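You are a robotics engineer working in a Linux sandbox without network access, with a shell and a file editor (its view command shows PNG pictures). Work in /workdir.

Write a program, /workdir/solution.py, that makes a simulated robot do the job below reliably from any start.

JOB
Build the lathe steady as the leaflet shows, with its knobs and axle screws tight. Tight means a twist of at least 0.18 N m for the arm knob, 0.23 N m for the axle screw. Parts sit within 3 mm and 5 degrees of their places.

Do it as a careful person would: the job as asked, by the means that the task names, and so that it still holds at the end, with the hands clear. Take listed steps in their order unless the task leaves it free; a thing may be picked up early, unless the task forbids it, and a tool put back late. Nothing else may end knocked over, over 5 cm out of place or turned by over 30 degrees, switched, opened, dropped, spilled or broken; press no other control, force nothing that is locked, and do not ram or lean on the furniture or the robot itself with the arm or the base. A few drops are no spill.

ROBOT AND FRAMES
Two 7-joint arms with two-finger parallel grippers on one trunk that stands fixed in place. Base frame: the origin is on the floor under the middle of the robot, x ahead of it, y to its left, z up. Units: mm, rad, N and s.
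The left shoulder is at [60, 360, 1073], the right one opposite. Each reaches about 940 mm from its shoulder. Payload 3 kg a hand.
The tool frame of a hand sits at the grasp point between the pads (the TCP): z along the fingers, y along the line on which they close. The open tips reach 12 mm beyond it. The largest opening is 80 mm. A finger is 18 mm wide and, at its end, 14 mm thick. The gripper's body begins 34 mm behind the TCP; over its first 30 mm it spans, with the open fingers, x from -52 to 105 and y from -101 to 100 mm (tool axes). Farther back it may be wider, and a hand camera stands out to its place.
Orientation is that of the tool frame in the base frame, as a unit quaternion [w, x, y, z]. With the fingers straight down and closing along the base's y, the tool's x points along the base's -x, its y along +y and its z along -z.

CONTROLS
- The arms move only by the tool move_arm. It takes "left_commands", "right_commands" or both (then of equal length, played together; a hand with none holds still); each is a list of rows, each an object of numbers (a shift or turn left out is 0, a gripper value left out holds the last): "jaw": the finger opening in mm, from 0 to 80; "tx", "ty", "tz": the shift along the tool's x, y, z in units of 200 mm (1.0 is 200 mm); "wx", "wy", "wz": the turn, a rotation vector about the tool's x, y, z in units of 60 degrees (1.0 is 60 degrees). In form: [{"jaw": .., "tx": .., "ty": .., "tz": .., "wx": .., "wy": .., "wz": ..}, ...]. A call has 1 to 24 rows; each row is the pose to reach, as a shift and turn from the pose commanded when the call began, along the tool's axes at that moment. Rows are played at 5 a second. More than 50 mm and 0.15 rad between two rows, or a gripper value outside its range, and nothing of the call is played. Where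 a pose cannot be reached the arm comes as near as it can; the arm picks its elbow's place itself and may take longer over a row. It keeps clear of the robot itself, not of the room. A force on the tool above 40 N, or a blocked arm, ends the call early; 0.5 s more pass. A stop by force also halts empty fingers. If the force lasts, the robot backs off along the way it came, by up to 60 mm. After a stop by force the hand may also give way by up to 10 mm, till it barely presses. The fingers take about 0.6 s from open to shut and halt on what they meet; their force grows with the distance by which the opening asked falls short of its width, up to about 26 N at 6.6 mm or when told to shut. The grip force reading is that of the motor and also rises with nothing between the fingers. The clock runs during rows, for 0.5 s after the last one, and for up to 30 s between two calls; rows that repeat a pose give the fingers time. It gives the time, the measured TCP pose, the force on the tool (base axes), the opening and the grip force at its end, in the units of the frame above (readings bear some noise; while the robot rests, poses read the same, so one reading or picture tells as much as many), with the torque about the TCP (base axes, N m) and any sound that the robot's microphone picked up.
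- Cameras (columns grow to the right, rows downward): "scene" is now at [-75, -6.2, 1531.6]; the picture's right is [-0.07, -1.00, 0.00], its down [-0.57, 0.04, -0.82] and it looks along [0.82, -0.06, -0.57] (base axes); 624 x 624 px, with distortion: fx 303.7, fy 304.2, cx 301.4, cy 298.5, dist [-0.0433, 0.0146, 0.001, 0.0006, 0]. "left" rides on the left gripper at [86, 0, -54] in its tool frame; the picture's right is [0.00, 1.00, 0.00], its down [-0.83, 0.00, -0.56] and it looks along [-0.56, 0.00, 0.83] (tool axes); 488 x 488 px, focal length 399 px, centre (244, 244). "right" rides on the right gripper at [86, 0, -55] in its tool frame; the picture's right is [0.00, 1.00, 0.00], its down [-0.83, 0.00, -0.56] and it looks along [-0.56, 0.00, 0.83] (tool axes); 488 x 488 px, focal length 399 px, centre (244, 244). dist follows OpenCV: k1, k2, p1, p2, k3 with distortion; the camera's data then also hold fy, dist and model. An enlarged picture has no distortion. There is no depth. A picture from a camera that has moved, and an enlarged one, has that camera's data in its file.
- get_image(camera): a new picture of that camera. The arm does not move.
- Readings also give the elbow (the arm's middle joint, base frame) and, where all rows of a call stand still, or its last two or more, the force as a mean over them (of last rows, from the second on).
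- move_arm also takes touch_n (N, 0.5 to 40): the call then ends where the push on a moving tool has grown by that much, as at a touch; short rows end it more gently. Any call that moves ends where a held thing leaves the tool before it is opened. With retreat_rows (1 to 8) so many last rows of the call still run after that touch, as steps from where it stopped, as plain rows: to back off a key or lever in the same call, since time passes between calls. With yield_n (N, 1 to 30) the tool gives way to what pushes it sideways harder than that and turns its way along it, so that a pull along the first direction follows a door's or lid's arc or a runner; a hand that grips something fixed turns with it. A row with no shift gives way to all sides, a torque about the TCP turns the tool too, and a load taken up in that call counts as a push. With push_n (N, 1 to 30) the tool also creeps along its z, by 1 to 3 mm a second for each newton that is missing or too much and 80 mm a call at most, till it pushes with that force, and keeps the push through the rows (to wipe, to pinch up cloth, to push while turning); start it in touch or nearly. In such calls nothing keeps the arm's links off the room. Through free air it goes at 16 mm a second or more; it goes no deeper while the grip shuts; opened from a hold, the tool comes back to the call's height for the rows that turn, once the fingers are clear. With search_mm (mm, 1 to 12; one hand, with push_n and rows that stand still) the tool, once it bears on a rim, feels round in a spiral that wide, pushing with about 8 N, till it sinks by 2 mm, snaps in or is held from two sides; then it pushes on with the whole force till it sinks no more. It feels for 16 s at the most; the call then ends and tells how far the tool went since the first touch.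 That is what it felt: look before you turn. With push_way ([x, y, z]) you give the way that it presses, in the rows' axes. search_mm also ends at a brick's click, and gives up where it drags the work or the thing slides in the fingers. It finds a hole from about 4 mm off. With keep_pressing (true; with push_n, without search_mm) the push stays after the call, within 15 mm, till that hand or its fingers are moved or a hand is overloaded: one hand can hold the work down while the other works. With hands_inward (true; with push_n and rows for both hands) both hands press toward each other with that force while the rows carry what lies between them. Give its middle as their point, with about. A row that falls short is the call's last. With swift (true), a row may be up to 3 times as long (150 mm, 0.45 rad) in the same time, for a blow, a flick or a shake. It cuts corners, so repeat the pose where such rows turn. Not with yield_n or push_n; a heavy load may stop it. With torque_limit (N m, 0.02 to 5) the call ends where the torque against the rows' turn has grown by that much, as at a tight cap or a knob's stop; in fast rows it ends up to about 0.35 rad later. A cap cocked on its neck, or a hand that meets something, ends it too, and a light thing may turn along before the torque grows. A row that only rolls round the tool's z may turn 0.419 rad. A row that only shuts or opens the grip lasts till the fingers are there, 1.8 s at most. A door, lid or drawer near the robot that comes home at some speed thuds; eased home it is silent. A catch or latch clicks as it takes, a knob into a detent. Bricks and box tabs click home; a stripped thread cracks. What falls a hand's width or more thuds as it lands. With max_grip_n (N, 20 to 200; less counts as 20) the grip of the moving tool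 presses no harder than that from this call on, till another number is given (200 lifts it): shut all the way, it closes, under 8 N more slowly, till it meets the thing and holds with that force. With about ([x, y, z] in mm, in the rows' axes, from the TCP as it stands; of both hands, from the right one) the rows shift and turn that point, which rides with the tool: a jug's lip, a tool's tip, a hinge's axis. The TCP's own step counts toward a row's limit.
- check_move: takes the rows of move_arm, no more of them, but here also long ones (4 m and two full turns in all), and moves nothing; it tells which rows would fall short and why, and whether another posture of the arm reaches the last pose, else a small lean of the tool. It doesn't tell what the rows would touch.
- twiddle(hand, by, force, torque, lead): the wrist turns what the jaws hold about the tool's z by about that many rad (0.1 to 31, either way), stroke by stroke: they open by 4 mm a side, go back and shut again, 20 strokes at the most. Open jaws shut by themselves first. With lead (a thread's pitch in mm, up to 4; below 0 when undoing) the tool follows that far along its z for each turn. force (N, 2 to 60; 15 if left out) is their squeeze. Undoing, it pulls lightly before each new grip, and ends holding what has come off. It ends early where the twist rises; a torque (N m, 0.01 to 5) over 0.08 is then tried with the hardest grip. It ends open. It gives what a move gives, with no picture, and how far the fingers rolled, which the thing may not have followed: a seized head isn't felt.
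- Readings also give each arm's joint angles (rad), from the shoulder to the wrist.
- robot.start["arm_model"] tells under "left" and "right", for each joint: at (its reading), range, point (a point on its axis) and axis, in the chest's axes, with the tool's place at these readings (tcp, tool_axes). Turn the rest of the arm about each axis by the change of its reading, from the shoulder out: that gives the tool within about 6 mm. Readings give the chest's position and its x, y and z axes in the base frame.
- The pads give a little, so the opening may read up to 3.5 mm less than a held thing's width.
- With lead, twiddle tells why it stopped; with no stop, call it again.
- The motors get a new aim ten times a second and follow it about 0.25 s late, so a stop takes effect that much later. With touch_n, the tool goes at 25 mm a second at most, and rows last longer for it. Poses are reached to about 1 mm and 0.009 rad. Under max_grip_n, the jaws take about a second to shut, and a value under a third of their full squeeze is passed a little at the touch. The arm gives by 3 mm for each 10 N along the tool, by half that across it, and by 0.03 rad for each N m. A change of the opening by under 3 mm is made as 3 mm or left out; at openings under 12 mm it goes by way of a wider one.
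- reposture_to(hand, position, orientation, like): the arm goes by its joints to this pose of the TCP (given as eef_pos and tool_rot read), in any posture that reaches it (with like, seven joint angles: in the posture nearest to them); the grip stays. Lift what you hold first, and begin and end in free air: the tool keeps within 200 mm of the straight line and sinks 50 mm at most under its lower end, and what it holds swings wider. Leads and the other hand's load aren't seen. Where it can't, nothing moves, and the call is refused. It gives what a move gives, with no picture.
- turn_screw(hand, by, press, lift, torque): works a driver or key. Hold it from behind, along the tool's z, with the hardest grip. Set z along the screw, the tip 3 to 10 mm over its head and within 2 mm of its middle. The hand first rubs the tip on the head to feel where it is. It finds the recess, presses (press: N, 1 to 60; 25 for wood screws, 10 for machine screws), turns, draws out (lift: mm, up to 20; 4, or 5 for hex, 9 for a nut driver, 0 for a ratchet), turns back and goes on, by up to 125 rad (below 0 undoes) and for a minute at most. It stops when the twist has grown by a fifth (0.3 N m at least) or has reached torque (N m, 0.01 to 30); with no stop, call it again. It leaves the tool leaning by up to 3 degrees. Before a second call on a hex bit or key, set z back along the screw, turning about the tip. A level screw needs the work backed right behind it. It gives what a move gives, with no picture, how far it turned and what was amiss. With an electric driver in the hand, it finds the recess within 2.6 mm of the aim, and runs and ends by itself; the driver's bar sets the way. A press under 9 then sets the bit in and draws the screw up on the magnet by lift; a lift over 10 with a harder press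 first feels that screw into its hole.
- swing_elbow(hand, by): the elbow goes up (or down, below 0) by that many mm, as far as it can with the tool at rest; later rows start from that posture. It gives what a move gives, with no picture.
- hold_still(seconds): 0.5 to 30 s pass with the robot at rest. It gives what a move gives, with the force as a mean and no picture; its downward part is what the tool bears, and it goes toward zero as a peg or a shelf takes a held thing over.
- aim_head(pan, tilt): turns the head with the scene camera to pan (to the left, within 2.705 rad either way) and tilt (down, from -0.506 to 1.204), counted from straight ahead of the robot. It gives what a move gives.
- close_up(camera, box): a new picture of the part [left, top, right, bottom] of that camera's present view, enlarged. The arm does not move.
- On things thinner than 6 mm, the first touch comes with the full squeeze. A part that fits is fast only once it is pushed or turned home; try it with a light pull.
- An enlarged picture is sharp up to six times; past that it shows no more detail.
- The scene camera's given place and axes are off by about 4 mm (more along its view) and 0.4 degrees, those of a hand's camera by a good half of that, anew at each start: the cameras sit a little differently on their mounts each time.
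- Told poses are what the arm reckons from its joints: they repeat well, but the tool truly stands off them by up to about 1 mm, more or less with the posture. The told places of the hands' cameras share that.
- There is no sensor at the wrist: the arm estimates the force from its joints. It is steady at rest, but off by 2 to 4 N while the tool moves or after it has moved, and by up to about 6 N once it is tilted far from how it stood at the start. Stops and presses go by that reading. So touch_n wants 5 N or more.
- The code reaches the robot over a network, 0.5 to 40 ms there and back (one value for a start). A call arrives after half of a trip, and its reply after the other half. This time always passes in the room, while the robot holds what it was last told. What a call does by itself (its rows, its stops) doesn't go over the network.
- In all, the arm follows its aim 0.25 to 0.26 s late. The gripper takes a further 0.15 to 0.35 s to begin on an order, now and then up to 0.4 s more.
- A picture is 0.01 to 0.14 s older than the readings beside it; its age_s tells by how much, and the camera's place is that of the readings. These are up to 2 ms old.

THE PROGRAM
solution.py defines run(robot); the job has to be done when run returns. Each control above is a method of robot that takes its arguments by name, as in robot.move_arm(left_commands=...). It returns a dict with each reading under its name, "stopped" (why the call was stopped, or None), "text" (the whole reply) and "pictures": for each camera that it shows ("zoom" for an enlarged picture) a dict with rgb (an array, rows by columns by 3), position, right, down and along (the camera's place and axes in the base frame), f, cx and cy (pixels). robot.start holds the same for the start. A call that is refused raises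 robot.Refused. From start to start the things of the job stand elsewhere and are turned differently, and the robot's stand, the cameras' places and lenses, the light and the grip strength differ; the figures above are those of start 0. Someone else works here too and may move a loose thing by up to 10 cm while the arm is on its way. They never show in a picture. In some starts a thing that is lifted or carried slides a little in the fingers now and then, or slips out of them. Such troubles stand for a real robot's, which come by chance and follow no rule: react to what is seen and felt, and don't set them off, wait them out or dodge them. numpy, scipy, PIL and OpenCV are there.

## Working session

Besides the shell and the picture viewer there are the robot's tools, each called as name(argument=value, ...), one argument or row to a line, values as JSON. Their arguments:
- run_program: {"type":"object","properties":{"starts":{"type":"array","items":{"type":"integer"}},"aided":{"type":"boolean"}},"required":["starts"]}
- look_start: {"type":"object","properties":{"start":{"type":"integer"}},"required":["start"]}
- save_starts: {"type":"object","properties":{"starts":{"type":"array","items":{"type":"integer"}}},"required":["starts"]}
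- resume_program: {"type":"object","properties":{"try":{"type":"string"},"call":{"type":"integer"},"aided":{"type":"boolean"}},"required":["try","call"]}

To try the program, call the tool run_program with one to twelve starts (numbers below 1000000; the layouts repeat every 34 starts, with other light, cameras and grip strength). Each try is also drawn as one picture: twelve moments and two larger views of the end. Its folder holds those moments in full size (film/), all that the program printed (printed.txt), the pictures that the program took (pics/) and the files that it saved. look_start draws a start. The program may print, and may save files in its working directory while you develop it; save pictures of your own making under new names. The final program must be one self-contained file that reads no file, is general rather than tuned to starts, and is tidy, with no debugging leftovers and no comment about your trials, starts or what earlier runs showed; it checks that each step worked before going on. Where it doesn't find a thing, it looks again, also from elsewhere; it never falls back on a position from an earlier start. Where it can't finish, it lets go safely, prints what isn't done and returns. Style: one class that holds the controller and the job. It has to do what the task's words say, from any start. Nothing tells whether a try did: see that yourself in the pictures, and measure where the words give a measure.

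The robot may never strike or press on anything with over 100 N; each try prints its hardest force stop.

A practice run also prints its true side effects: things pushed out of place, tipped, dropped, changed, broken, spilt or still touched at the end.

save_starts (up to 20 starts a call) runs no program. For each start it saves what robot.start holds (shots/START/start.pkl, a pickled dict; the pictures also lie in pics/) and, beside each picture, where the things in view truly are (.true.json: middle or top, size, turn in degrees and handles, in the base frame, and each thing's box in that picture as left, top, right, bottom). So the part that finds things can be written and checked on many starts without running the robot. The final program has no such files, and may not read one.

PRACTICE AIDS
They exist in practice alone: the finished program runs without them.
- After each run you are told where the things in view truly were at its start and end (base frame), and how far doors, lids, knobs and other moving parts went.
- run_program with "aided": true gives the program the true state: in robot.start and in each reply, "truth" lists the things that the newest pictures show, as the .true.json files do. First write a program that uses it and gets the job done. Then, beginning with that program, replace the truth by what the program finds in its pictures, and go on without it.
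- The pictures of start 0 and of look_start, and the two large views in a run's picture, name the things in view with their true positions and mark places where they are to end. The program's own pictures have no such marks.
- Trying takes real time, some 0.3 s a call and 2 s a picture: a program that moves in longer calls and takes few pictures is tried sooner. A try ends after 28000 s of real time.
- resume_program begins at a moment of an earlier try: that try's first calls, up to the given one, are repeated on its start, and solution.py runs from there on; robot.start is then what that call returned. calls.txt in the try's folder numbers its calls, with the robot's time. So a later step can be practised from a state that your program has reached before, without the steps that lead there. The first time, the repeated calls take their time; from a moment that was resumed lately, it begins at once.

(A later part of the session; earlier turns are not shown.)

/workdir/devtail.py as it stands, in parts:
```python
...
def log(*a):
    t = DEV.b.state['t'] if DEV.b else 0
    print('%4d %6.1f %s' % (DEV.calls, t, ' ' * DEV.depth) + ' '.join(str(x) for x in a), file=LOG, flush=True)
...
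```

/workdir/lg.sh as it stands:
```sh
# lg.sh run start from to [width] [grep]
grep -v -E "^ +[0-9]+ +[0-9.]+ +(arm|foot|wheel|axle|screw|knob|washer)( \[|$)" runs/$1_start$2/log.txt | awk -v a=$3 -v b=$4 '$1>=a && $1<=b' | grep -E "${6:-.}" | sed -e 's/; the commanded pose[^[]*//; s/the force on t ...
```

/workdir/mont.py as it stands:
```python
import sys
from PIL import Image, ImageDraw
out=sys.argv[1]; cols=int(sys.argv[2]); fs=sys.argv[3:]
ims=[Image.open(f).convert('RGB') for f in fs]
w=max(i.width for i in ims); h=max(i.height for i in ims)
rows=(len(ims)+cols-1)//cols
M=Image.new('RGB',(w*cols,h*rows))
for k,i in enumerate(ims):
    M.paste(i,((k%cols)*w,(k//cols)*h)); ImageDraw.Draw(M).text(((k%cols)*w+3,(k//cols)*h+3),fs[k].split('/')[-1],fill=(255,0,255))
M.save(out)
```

View /workdir/runs/025_start14/film.png

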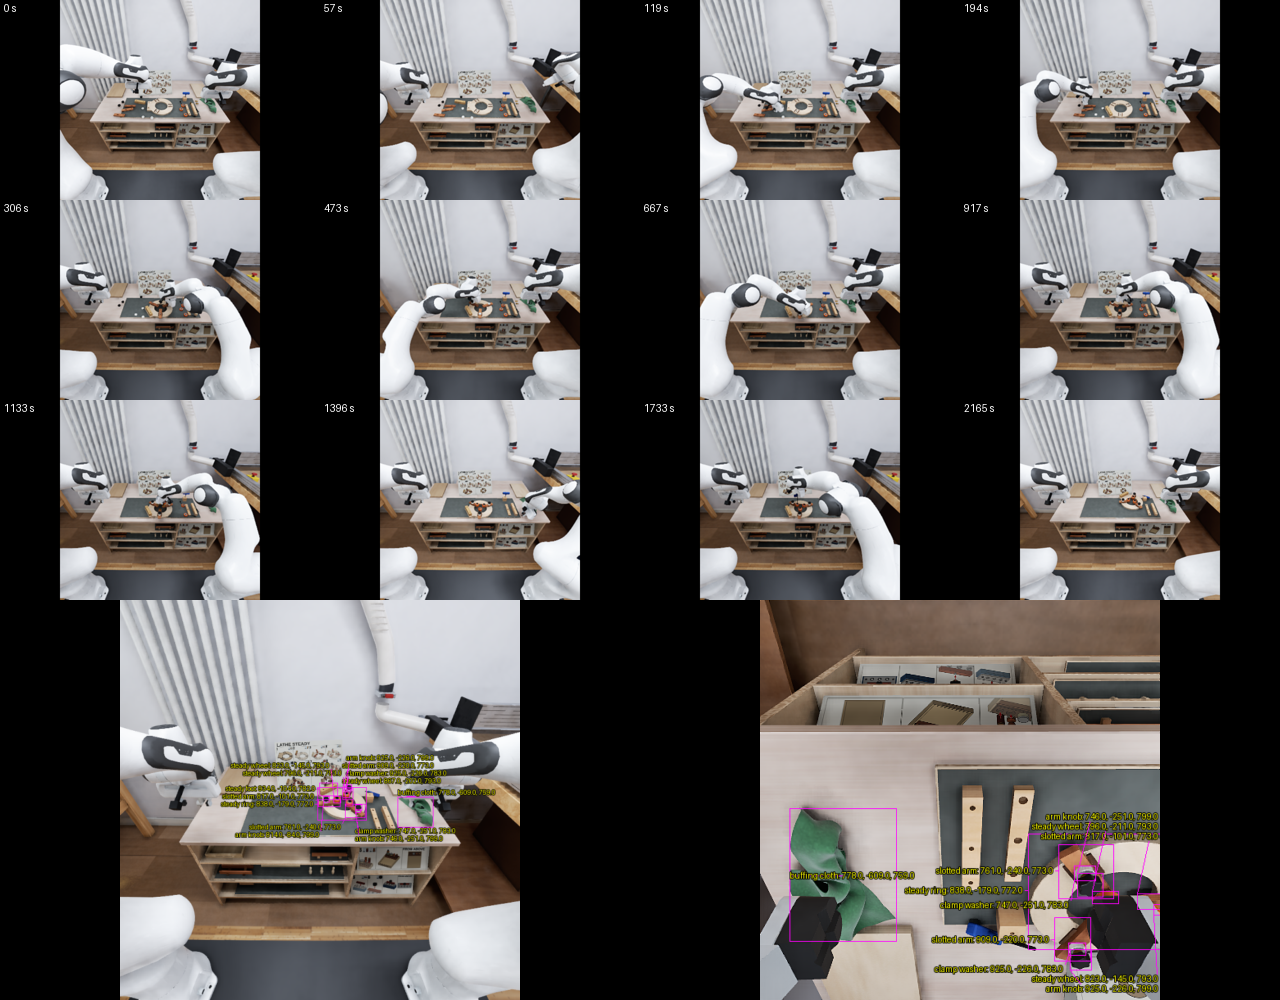

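```bash
cd /workdir; ./lg.sh 025 12 763 784 250; echo; ./lg.sh 025 16 735 775 250; sed -n 772,780p runs/025_start12/calls.txt; python3 mont.py pics/m.png 3 $(ls runs/025_start12/f077[0-9]_*.jpg runs/025_start12/f0780*.jpg | tail -3) $(ls runs/025_start16/f076[5-9]_*.jpg runs/025_start16/f077[0-4]*.jpg | tail -3)
```

```text
 763 1395.5 fit see_ring d [0.09 0.34 0.03] r 0.0 match 0.90/885 of 
 763 1395.5 fit seat_in d [-0.01 -0.09 -0. ] r [ 0. -0. 0.] match 0.81/151
 763 1395.5 fit see_seated d [-0.08 -0.05 -0.73] r -0.2 match 1.00/49 of 
 763 1395.5 >tighten_screw 0
 763 1395.5 >take_key
 765 1400.1 fit fit_key d [-0.05 -0.04 -0.28] r [ 0.1 0.3 -0.2] match 0.91/161
 765 1400.1 fit fit_key d [ 0.08 -0.11 -0.12] r [-0. -0. -0.] match 0.90/161
 768 1405.1 lower right off [-0.13 -0.19 0.23] rot 0.3 F [-0.5, 0.5, -1.4] str 707
 769 1406.9 shut 19.6
 772 1414.7 fit see_held d [-0.3 0.11 -0.38] r [-0. -0.5 -0.1] match 0.83/187
 773 1414.7 fit see_ring d [0.7 0.15 0.02] r -0.2 match 0.90/950 of 
 773 1414.7 fit seat_in d [0.14 0.31 0. ] r [-0. -0. 0.] match 0.89/88
 775 1418.8 lower right off [ 0.04 -0.6 0.41] rot 0.4 F [0.1, 1.4, -2.1] str 641
 776 1484.2 * turn_screw {'by': 60.0, 'press': 10.0, 'lift': 5.0, 'torque': 0.33} [733.4 -88.4 915. ] yaw-74 lean0>169 F [-0.4, 2.0, -8.4] Tz -0.16 w 19.6 None ['turned: 13.142']
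 779 1491.1 fit see_held d [ 0.04 0.92 -0. ] r [-0.5 -0.1 0.1] match 0.81/188
 780 1491.1 fit see_ring d [ 2.27 -5.15 -0. ] r 0.0 match 0.27/1053 of 24 19 17 27 17 21 19 20 16 18 16 17 14 12 13 12 13 11 11 11 12 12
 780 1491.1 !! tighten_screw RuntimeError('the ring is not where it was')
 780 1491.1 >regroup
 780 1491.1 >tighten_screw 0
 782 1506.5 fit see_held d [ 0.42 0.14 -0.03] r [-0.1 0.2 0. ] match 0.82/190
 783 1506.5 fit see_ring d [ 2.39 -5.37 -0. ] r -0.0 match 0.28/1046 of 23 20 16 28 20 20 16 20 15 19 15 16 15 14 13 14 12 12 10 11 10 12
 783 1506.5 !! tighten_screw RuntimeError('the ring is not where it was')
 783 1506.5 >regroup
 783 1506.5 >tighten_screw 0

 735 1414.9 fit see_ring d [ 0.12 0.15 -0.03] r -0.0 match 0.67/829 of 67 49 45 67 67 60 42 40 38 39 24 37 24 23 22 24 21 21 19 20 20 20
 735 1414.9 fit seat_in d [ 0.59 -0.6 0. ] r [ 0. 0. -0.] match 0.95/137
 735 1414.9 fit see_seated d [ 0.05 -0.01 -1.41] r 0.2 match 1.00/48 of 
 735 1414.9 >tighten_screw 0
 735 1414.9 >take_key
 738 1438.7 fit fit_key d [-0.08 -0.22 -0.48] r [-0.3 0.2 -0.1] match 0.97/166
 738 1438.7 fit fit_key d [ 0. -0.08 -0.32] r [0. 0. 0.] match 0.91/166
 741 1443.5 lower right off [ 0.36 -0.06 0.83] rot 0.2 F [0.7, -1.1, 0.0] str 707
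 742 1444.8 shut 19.8
 745 1452.5 fit see_held d [ 0.35 0.32 -0.45] r [-0.2 -0.1 0.2] match 0.81/185
 746 1452.5 fit see_ring d [-0.1 -0.28 -0.01] r -0.1 match 0.83/993 of 
 746 1452.5 fit seat_in d [-0.2 1.35 0. ] r [-0. -0. 0.] match 0.94/95
 748 1456.5 lower right off [ 0.61 -0.36 0.16] rot 0.5 F [0.7, -0.4, -0.4] str 644
 749 1511.6 * turn_screw {'by': 60.0, 'press': 10.0, 'lift': 5.0, 'torque': 0.33} [735.2 -88.5 918.4] yaw-79 lean0>-84 F [1.6, 0.0, -1.5] Tz -0.17 w 19.5 None ['turned: 10.507']
 752 1518.7 fit see_held d [ 0.48 1.15 -0.05] r [-0.6 0.1 -0. ] match 0.81/189
 753 1518.7 fit see_ring d [-0.5 -0.16 0.01] r -0.2 match 0.84/995 of 
 753 1518.7 fit seat_in d [-0.16 1.29 0. ] r [-0. 0. 0.] match 0.95/107
 755 1522.8 lower right off [-0.35 0.13 0.08] rot 0.2 F [0.8, -0.9, 0.2] str 644
 756 1582.8 * turn_screw {'by': 60.0, 'press': 10.0, 'lift': 5.0, 'torque': 0.33} [733.1 -89.6 916.4] yaw-80 lean0>-91 F [1.0, 0.0, -1.1] Tz -0.13 w 19.5 None ['turned: 13.491']
 759 1589.9 fit see_held d [1.63 0.22 0.16] r [-0.1 0.7 -0. ] match 0.82/191
 760 1589.9 fit see_ring d [-1.85 -1. -0. ] r -0.9 match 0.85/989 of 
 760 1589.9 fit seat_in d [-0.16 1.27 0. ] r [-0. -0. 0.] match 0.94/116
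 762 1593.9 lower right off [ 0.16 -0.33 -0.93] rot 0.4 F [1.6, -0.8, 0.2] str 643
 763 1656.6 * turn_screw {'by': 60.0, 'press': 10.0, 'lift': 5.0, 'torque': 0.33} [737.7 -89.5 910.4] yaw55 lean0>79 F [0.3, 1.2, 0.7] Tz -0.01 w 19.5 the bit has found no recess ['turned: 0.0']
 766 1659.9 fit see_held d [-0.67 0.24 -0.2 ] r [-0.1 -0.4 0. ] match 0.81/188
 767 1659.9 fit see_ring d [ 2.69 -0.73 0. ] r 0.5 match 0.83/907 of 
 767 1659.9 fit seat_in d [-0.24 1.54 0. ] r [-0. -0. 0.] match 0.93/86
 769 1664.1 lower right off [ 0.14 0.39 -0.54] rot 0.5 F [1.1, -1.6, 1.1] str 645
 770 1677.1 * turn_screw {'by': 60.0, 'press': 10.0, 'lift': 5.0, 'torque': 0.33} [737.3 -89.9 910.3] yaw-9 lean0>-34 F [1.2, -0.7, 0.3] Tz -0.04 w 19.8 the twist has grown ['turned: 0.733']
 771 1679.0 >tighten_screw 1
 773 1682.3 fit see_held d [-1.02 -1.54 0.01] r [ 0.8 -0.6 0.1] match 0.82/187
 774 1682.3 fit see_ring d [ 8.29 -9.5 -0.01] r 5.1 match 0.39/828 of 20 18 18 22 18 28 17 38 17 33 16 35 14 34 14 31 14 32 14 31 13 30
 774 1682.3 !! tighten_screw RuntimeError('the ring is not where it was')
 774 1682.3 >regroup
 774 1682.3 >tighten_screw 1
772 1414.7 s close_up
773 1414.7 s get_image
774 1417.3 s move_arm
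775 1418.8 s move_arm
776 1484.2 s turn_screw
777 1486.1 s move_arm
778 1491.1 s move_arm
779 1491.1 s close_up
780 1491.1 s get_image
```

View /workdir/pics/m.png

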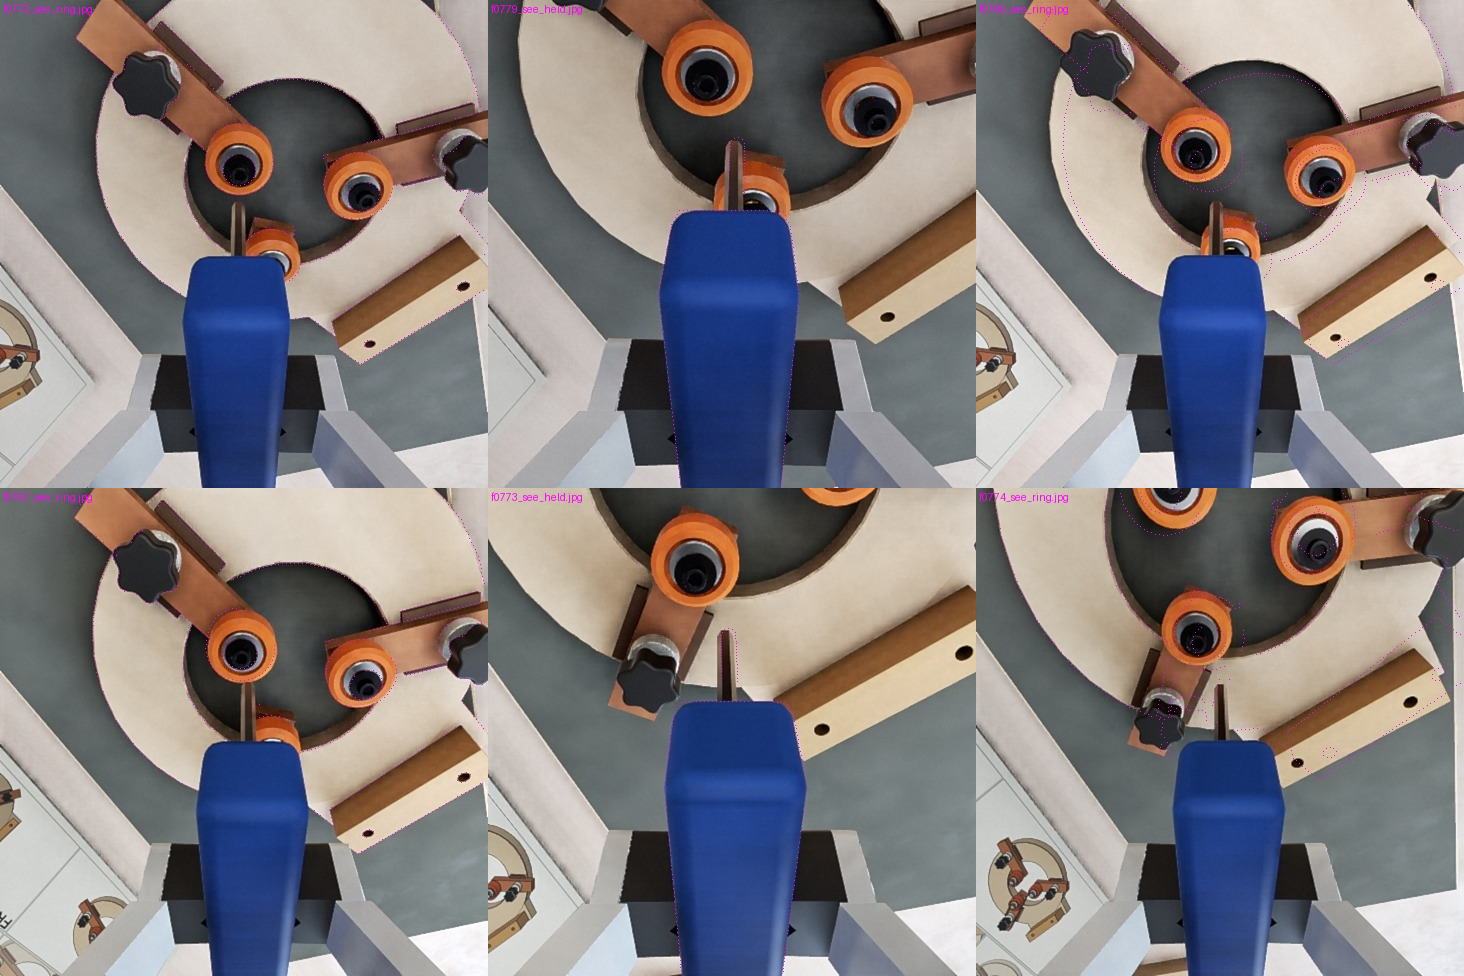

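```bash
cd /workdir
cat ed.py; grep -n "def find_ring" -A28 src/e_find.py; grep -n "def fit_key" -A16 src/e_find.py; grep -n "posture(" src/*.py mock.py devtail.py | cut -c1-150
```

```text
"""tiny edit helper: from ed import *; use('src/g_ctrl.py'); sub(a,b); between(a,b,new); save()"""
S={}
def use(p):
    if S: save()
    S['p']='/workdir/'+p; S['s']=open(S['p']).read()
def sub(a,b):
    assert S['s'].count(a)==1,(S['s'].count(a),a); S['s']=S['s'].replace(a,b)
def between(a,b,new):
    s=S['s']; assert s.count(a)==1,(s.count(a),a); i=s.index(a); j=s.index(b,i+1) if b else len(s); S['s']=s[:i]+new+s[j:]
def save(): open(S['p'],'w').write(S['s'])
10:def find_ring(shot, layers, level):
11-    """The fit of the ring, which is sought as a bright band between a dark bore and a dark surround."""
12-    grey = cv2.GaussianBlur(shot.image.mean(-1), (0, 0), 1.5 * scale_at(shot, unproject(shot, shot.centre, level)))
13-    grey = np.minimum(grey, np.percentile(grey, 70))
14-    view, points = plan_view(shot, grey, unproject(shot, shot.centre, level + RING_TOP), 330, 3)
15-    radius = np.hypot(*np.meshgrid(*[np.arange(-141, 142, 3)] * 2))
16-    bands = [(radius > low) & (radius < high) for low, high in ((69, 122), (45, 62), (130, 142))]
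17-    pattern = sum(weight * band / band.sum() for weight, band in zip((2, -1, -1), bands))
18-    centre = points.reshape(-1, 3)[cv2.filter2D(view, -1, pattern).argmax()] - UP * RING_TOP
19-    ring = fit([shot], [layer(MODELS["ring"].solids[0])], pose(centre), [8, 8, 5, 0, 0, 0], 10).pose
20-    bright = np.array([[x, y, RING_TOP] for x in (-132, -144) for y in np.linspace(-62, 62, 6)])
21-    dim = np.vstack([bright * [0, 1, 1] - [160, 0, 0], [[-130, 80, RING_TOP], [-130, -80, RING_TOP]],
22-                     *[solid.cloud[4:] * 0.7 + solid.frame[:3, 3] * 0.3 for solid in MODELS["ring"].layers[1].solids]])
23-    frames = [ring @ level_pose((0, 0, 0), yaw) for yaw in deg(np.arange(0, 360, 2))]
24-    merit = [np.subtract(*[sample(grey, project(shot, apply(frame, spots))[None]).mean() for spots in (bright, dim)])
25-             for frame in frames]
26-    return max((fit([shot], layers, frames[(np.argmax(merit) + third) % 180], [3, 3, 4, 0, 0, 0.05], 5)
27-                for third in (0, 60, 120)), key=lambda found: found.match)
28-
29-
30-COUNTS = {"arm": 3, "foot": 1, "wheel": 3, "axle": 3, "screw": 3, "knob": 3, "washer": 3}
31-SLACK = 0.6
32-BARS, DISCS = ("arm", "foot"), ("washer", "wheel")
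33-REST_TILTS = {"arm": [0], "foot": [0], "washer": [0, 90], "wheel": [0, 90], "knob": [0, 53, 90, 180],
34-              "axle": [0, 99], "screw": [80]}
35-
36-
37-def greenness(logs):
38-    return logs[..., 1] - (logs[..., 0] + logs[..., 2]) / 2
242:def fit_key(shots, board, frame):
243-    """The fit of the key, which can lean in its block, from about this pose."""
244-    screen = build_up(np.zeros(MAP_SIZE, np.float32), [placed(board, MODELS["board"].solids[-1])])
245-    shots = [Bag(**{**vars(shot), "screen": screen}) for shot in shots]
246-    for reach in (6, 2):
247-        found = fit(shots, MODELS["key"].layers, frame, [0.4, 0.4, 0.5, 0.04, 0.04, 0.2], reach, UP * 22, SLACK * (len(shots) > 1))
248-        frame = found.pose
249-    return found
250-
251-
252-def cloth_solids(view):
253-    """Blocks that stand for a green cloth in a view from above."""
254-    green = cv2.erode((view.seen & (greenness(view.tones) > 0.2) & (likeness("axle", view.tones) < 0.1)).astype(np.uint8),
255-                      np.ones((5, 5), np.uint8))
256-    return [block(14, 14, 0, point[2] + 15, point[:2]) for point in view.points[::4, ::4][green[::4, ::4] > 0]]
257-
258-
src/d_space.py:9:def posture(hand, frames):
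src/d_space.py:28:    stretch, bend, roll = posture(hand, frames)
src/d_space.py:41:    leans, rolls = [attitude(frame)[1] for frame in (start, end)], posture(hand, np.array([start, end]))[2]
src/d_space.py:48:        return frames @ [level_pose((0, 0, 0), spin) for spin in SIDES[hand] * (posture(hand, frames)[2] - mixed @ rolls)]
src/f_plan.py:166:    cost = (strain(hand, tools) * 3 + 0.2 * np.abs(posture(hand, tools)[2] + 0.4) + 8 * np.abs(tools[:, 2, 1])
src/g_ctrl.py:92:        if abs(self.roll(hand) - posture(hand, self.tool(hand))[2]) > 0.4:
src/g_ctrl.py:512:            hover = min((hover @ pose([0, side, 0]) for side in (55, -55)), key=lambda tool: posture(hand, tool)[0])
src/g_ctrl.py:645:            tool = next((tool for tool in frames @ grip.tool if posture(hand, tool)[0] < 708), frames[-1] @ grip.tool)
mock.py:18:            r[h+'_gripper_width']=s.jaw[h]; r[h+'_joint angles']=[0]*6+[float(posture(h,s.T[h])[2])]; r[h+'_wrist_force']=[0,0,0]
mock.py:74:            s.t+=.2; st,bend,q=posture(h,F)
mock.py:75:            if st>716 or abs(q-posture(h,s.T[h])[2])>3 or abs(q-ROLL_MIDDLE)>ROLL_RANGE: log('MOCK UNREACHABLE',tdesc(F),st,q)
devtail.py:61:    log('lower', hand, 'off', (self.tool(hand) - target)[:3, 3], 'rot %.1f' % np.degrees(np.linalg.norm(turn_vector(e[:3, :3]))), 'F', s
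```

```bash
cd /workdir; cat > an2.py <<'E'
import re,sys,glob,collections,numpy as np
D=collections.defaultdict(list)
for f in sum([glob.glob(f'runs/{r}_start*/log.txt') for r in sys.argv[1:]],[]):
    kind=None
    for l in open(f):
        m=re.search(r'<plan\S* PLAN[^|]*\| (\w+)',l)
        if m: kind=m.group(1)
        if '>take_key' in l: kind='key'
        m=re.search(r'fit (see_held|see_seated|see_ring) d.*match ([\d.]+)/(\d+)',l)
        if m: D[m.group(1),kind].append(float(m.group(2)))
        m=re.search(r'seen (\w+) .* m([\d.]+) d',l)
        if m: D['seen',m.group(1)].append(float(m.group(2)))
for k in sorted(D,key=str): print(k,len(D[k]),np.sort(D[k])[:6],np.median(D[k]))
E
python3 an2.py 025; grep -h "see_held" runs/025_start14/log.txt | tail -22 | head -10
```

```text
('see_held', 'arm') 21 [0.87 0.87 0.88 0.88 0.89 0.9 ] 0.92
('see_held', 'axle') 16 [0.76 0.8  0.85 0.88 0.89 0.89] 0.9
('see_held', 'foot') 4 [0.92 0.94 0.97 0.98] 0.955
('see_held', 'key') 31 [0.29 0.79 0.8  0.81 0.81 0.81] 0.84
('see_held', 'knob') 18 [0.47 0.54 0.59 0.64 0.71 0.71] 0.75
('see_held', 'screw') 16 [0.68 0.75 0.77 0.78 0.8  0.8 ] 0.85
('see_held', 'washer') 18 [0.71 0.86 0.87 0.87 0.89 0.89] 0.92
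('see_held', 'wheel') 10 [0.66 0.84 0.85 0.89 0.91 0.92] 0.915
('see_ring', 'arm') 28 [0.77 0.78 0.81 0.81 0.81 0.82] 0.875
('see_ring', 'axle') 20 [0.62 0.67 0.68 0.7  0.71 0.73] 0.74
('see_ring', 'foot') 8 [0.74 0.75 0.78 0.78 0.79 0.85] 0.785
('see_ring', 'key') 28 [0.27 0.28 0.28 0.29 0.31 0.32] 0.83
('see_ring', 'knob') 48 [0.67 0.67 0.67 0.68 0.68 0.69] 0.76
('see_ring', 'screw') 19 [0.57 0.63 0.64 0.67 0.69 0.75] 0.82
('see_ring', 'washer') 32 [0.67 0.67 0.67 0.68 0.68 0.69] 0.75
('see_ring', 'wheel') 18 [0.64 0.66 0.68 0.69 0.7  0.71] 0.725
('see_ring', None) 8 [0.64 0.65 0.65 0.68 0.72 0.73] 0.7
('see_seated', 'arm') 12 [0.93 0.94 0.94 0.94 0.96 0.96] 0.96
('see_seated', 'axle') 10 [0.87 0.9  0.91 0.91 0.91 0.92] 0.915
('see_seated', 'foot') 4 [0.95 0.96 0.98 0.98] 0.97
('see_seated', 'knob') 36 [0.77 0.83 0.83 0.85 0.86 0.86] 0.92
('see_seated', 'screw') 10 [0.26 0.61 0.99 0.99 1.   1.  ] 1.0
('see_seated', 'washer') 12 [0.82 0.84 0.85 0.85 0.86 0.87] 0.87
('see_seated', 'wheel') 9 [0.8  0.8  0.81 0.83 0.83 0.83] 0.83
('seen', 'arm') 17 [0.89 0.89 0.9  0.95 0.98 0.98] 0.99
('seen', 'axle') 19 [0.42 0.46 0.54 0.61 0.81 0.82] 0.85
('seen', 'foot') 4 [0.94 0.99 0.99 1.  ] 0.99
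('seen', 'knob') 19 [0.   0.66 0.73 0.74 0.76 0.81] 0.85
('seen', 'screw') 21 [0.67 0.79 0.81 0.81 0.82 0.83] 0.86
('seen', 'washer') 19 [0.81 0.86 0.86 0.87 0.88 0.93] 0.99
('seen', 'wheel') 10 [0.9  0.9  0.91 0.97 0.97 0.97] 0.97
 602 1119.1   fit see_held d [-0.67 -0.01 -0.93] r [ 0.  -0.4  0. ] match 0.92/190
 618 1168.3   fit see_held d [-0.44 -0.02 -0.68] r [-0.  -0.8  0. ] match 0.94/190
 639 1208.5   fit see_held d [ 0.87 -0.03 -0.62] r [ 0.  -0.4 -0. ] match 0.91/196
 653 1230.7   fit see_held d [-0.29 -0.   -0.78] r [-0.  -0.7  0. ] match 0.93/190
 672 1265.9   fit see_held d [ 0.87 -0.05 -1.38] r [ 0.   0.3 -0.1] match 0.99/23
 689 1298.9   fit see_held d [0.65 0.02 0.38] r [-0.  -0.  -0.1] match 0.93/79
 705 1328.5   fit see_held d [ 1.49 -0.12  0.44] r [ 0.2 -2.4 -0. ] match 0.93/43
 720 1356.6   fit see_held d [ 0.74  0.05 -0.58] r [-0.1 -0.1 -0.2] match 0.96/80
 736 1382.4   fit see_held d [-0.03  0.02  0.87] r [ 0.   2.  -0.1] match 0.80/74
 750 1405.2   fit see_held d [ 1.21  0.07 -0.61] r [-0.1  0.1 -0.3] match 0.75/82
```

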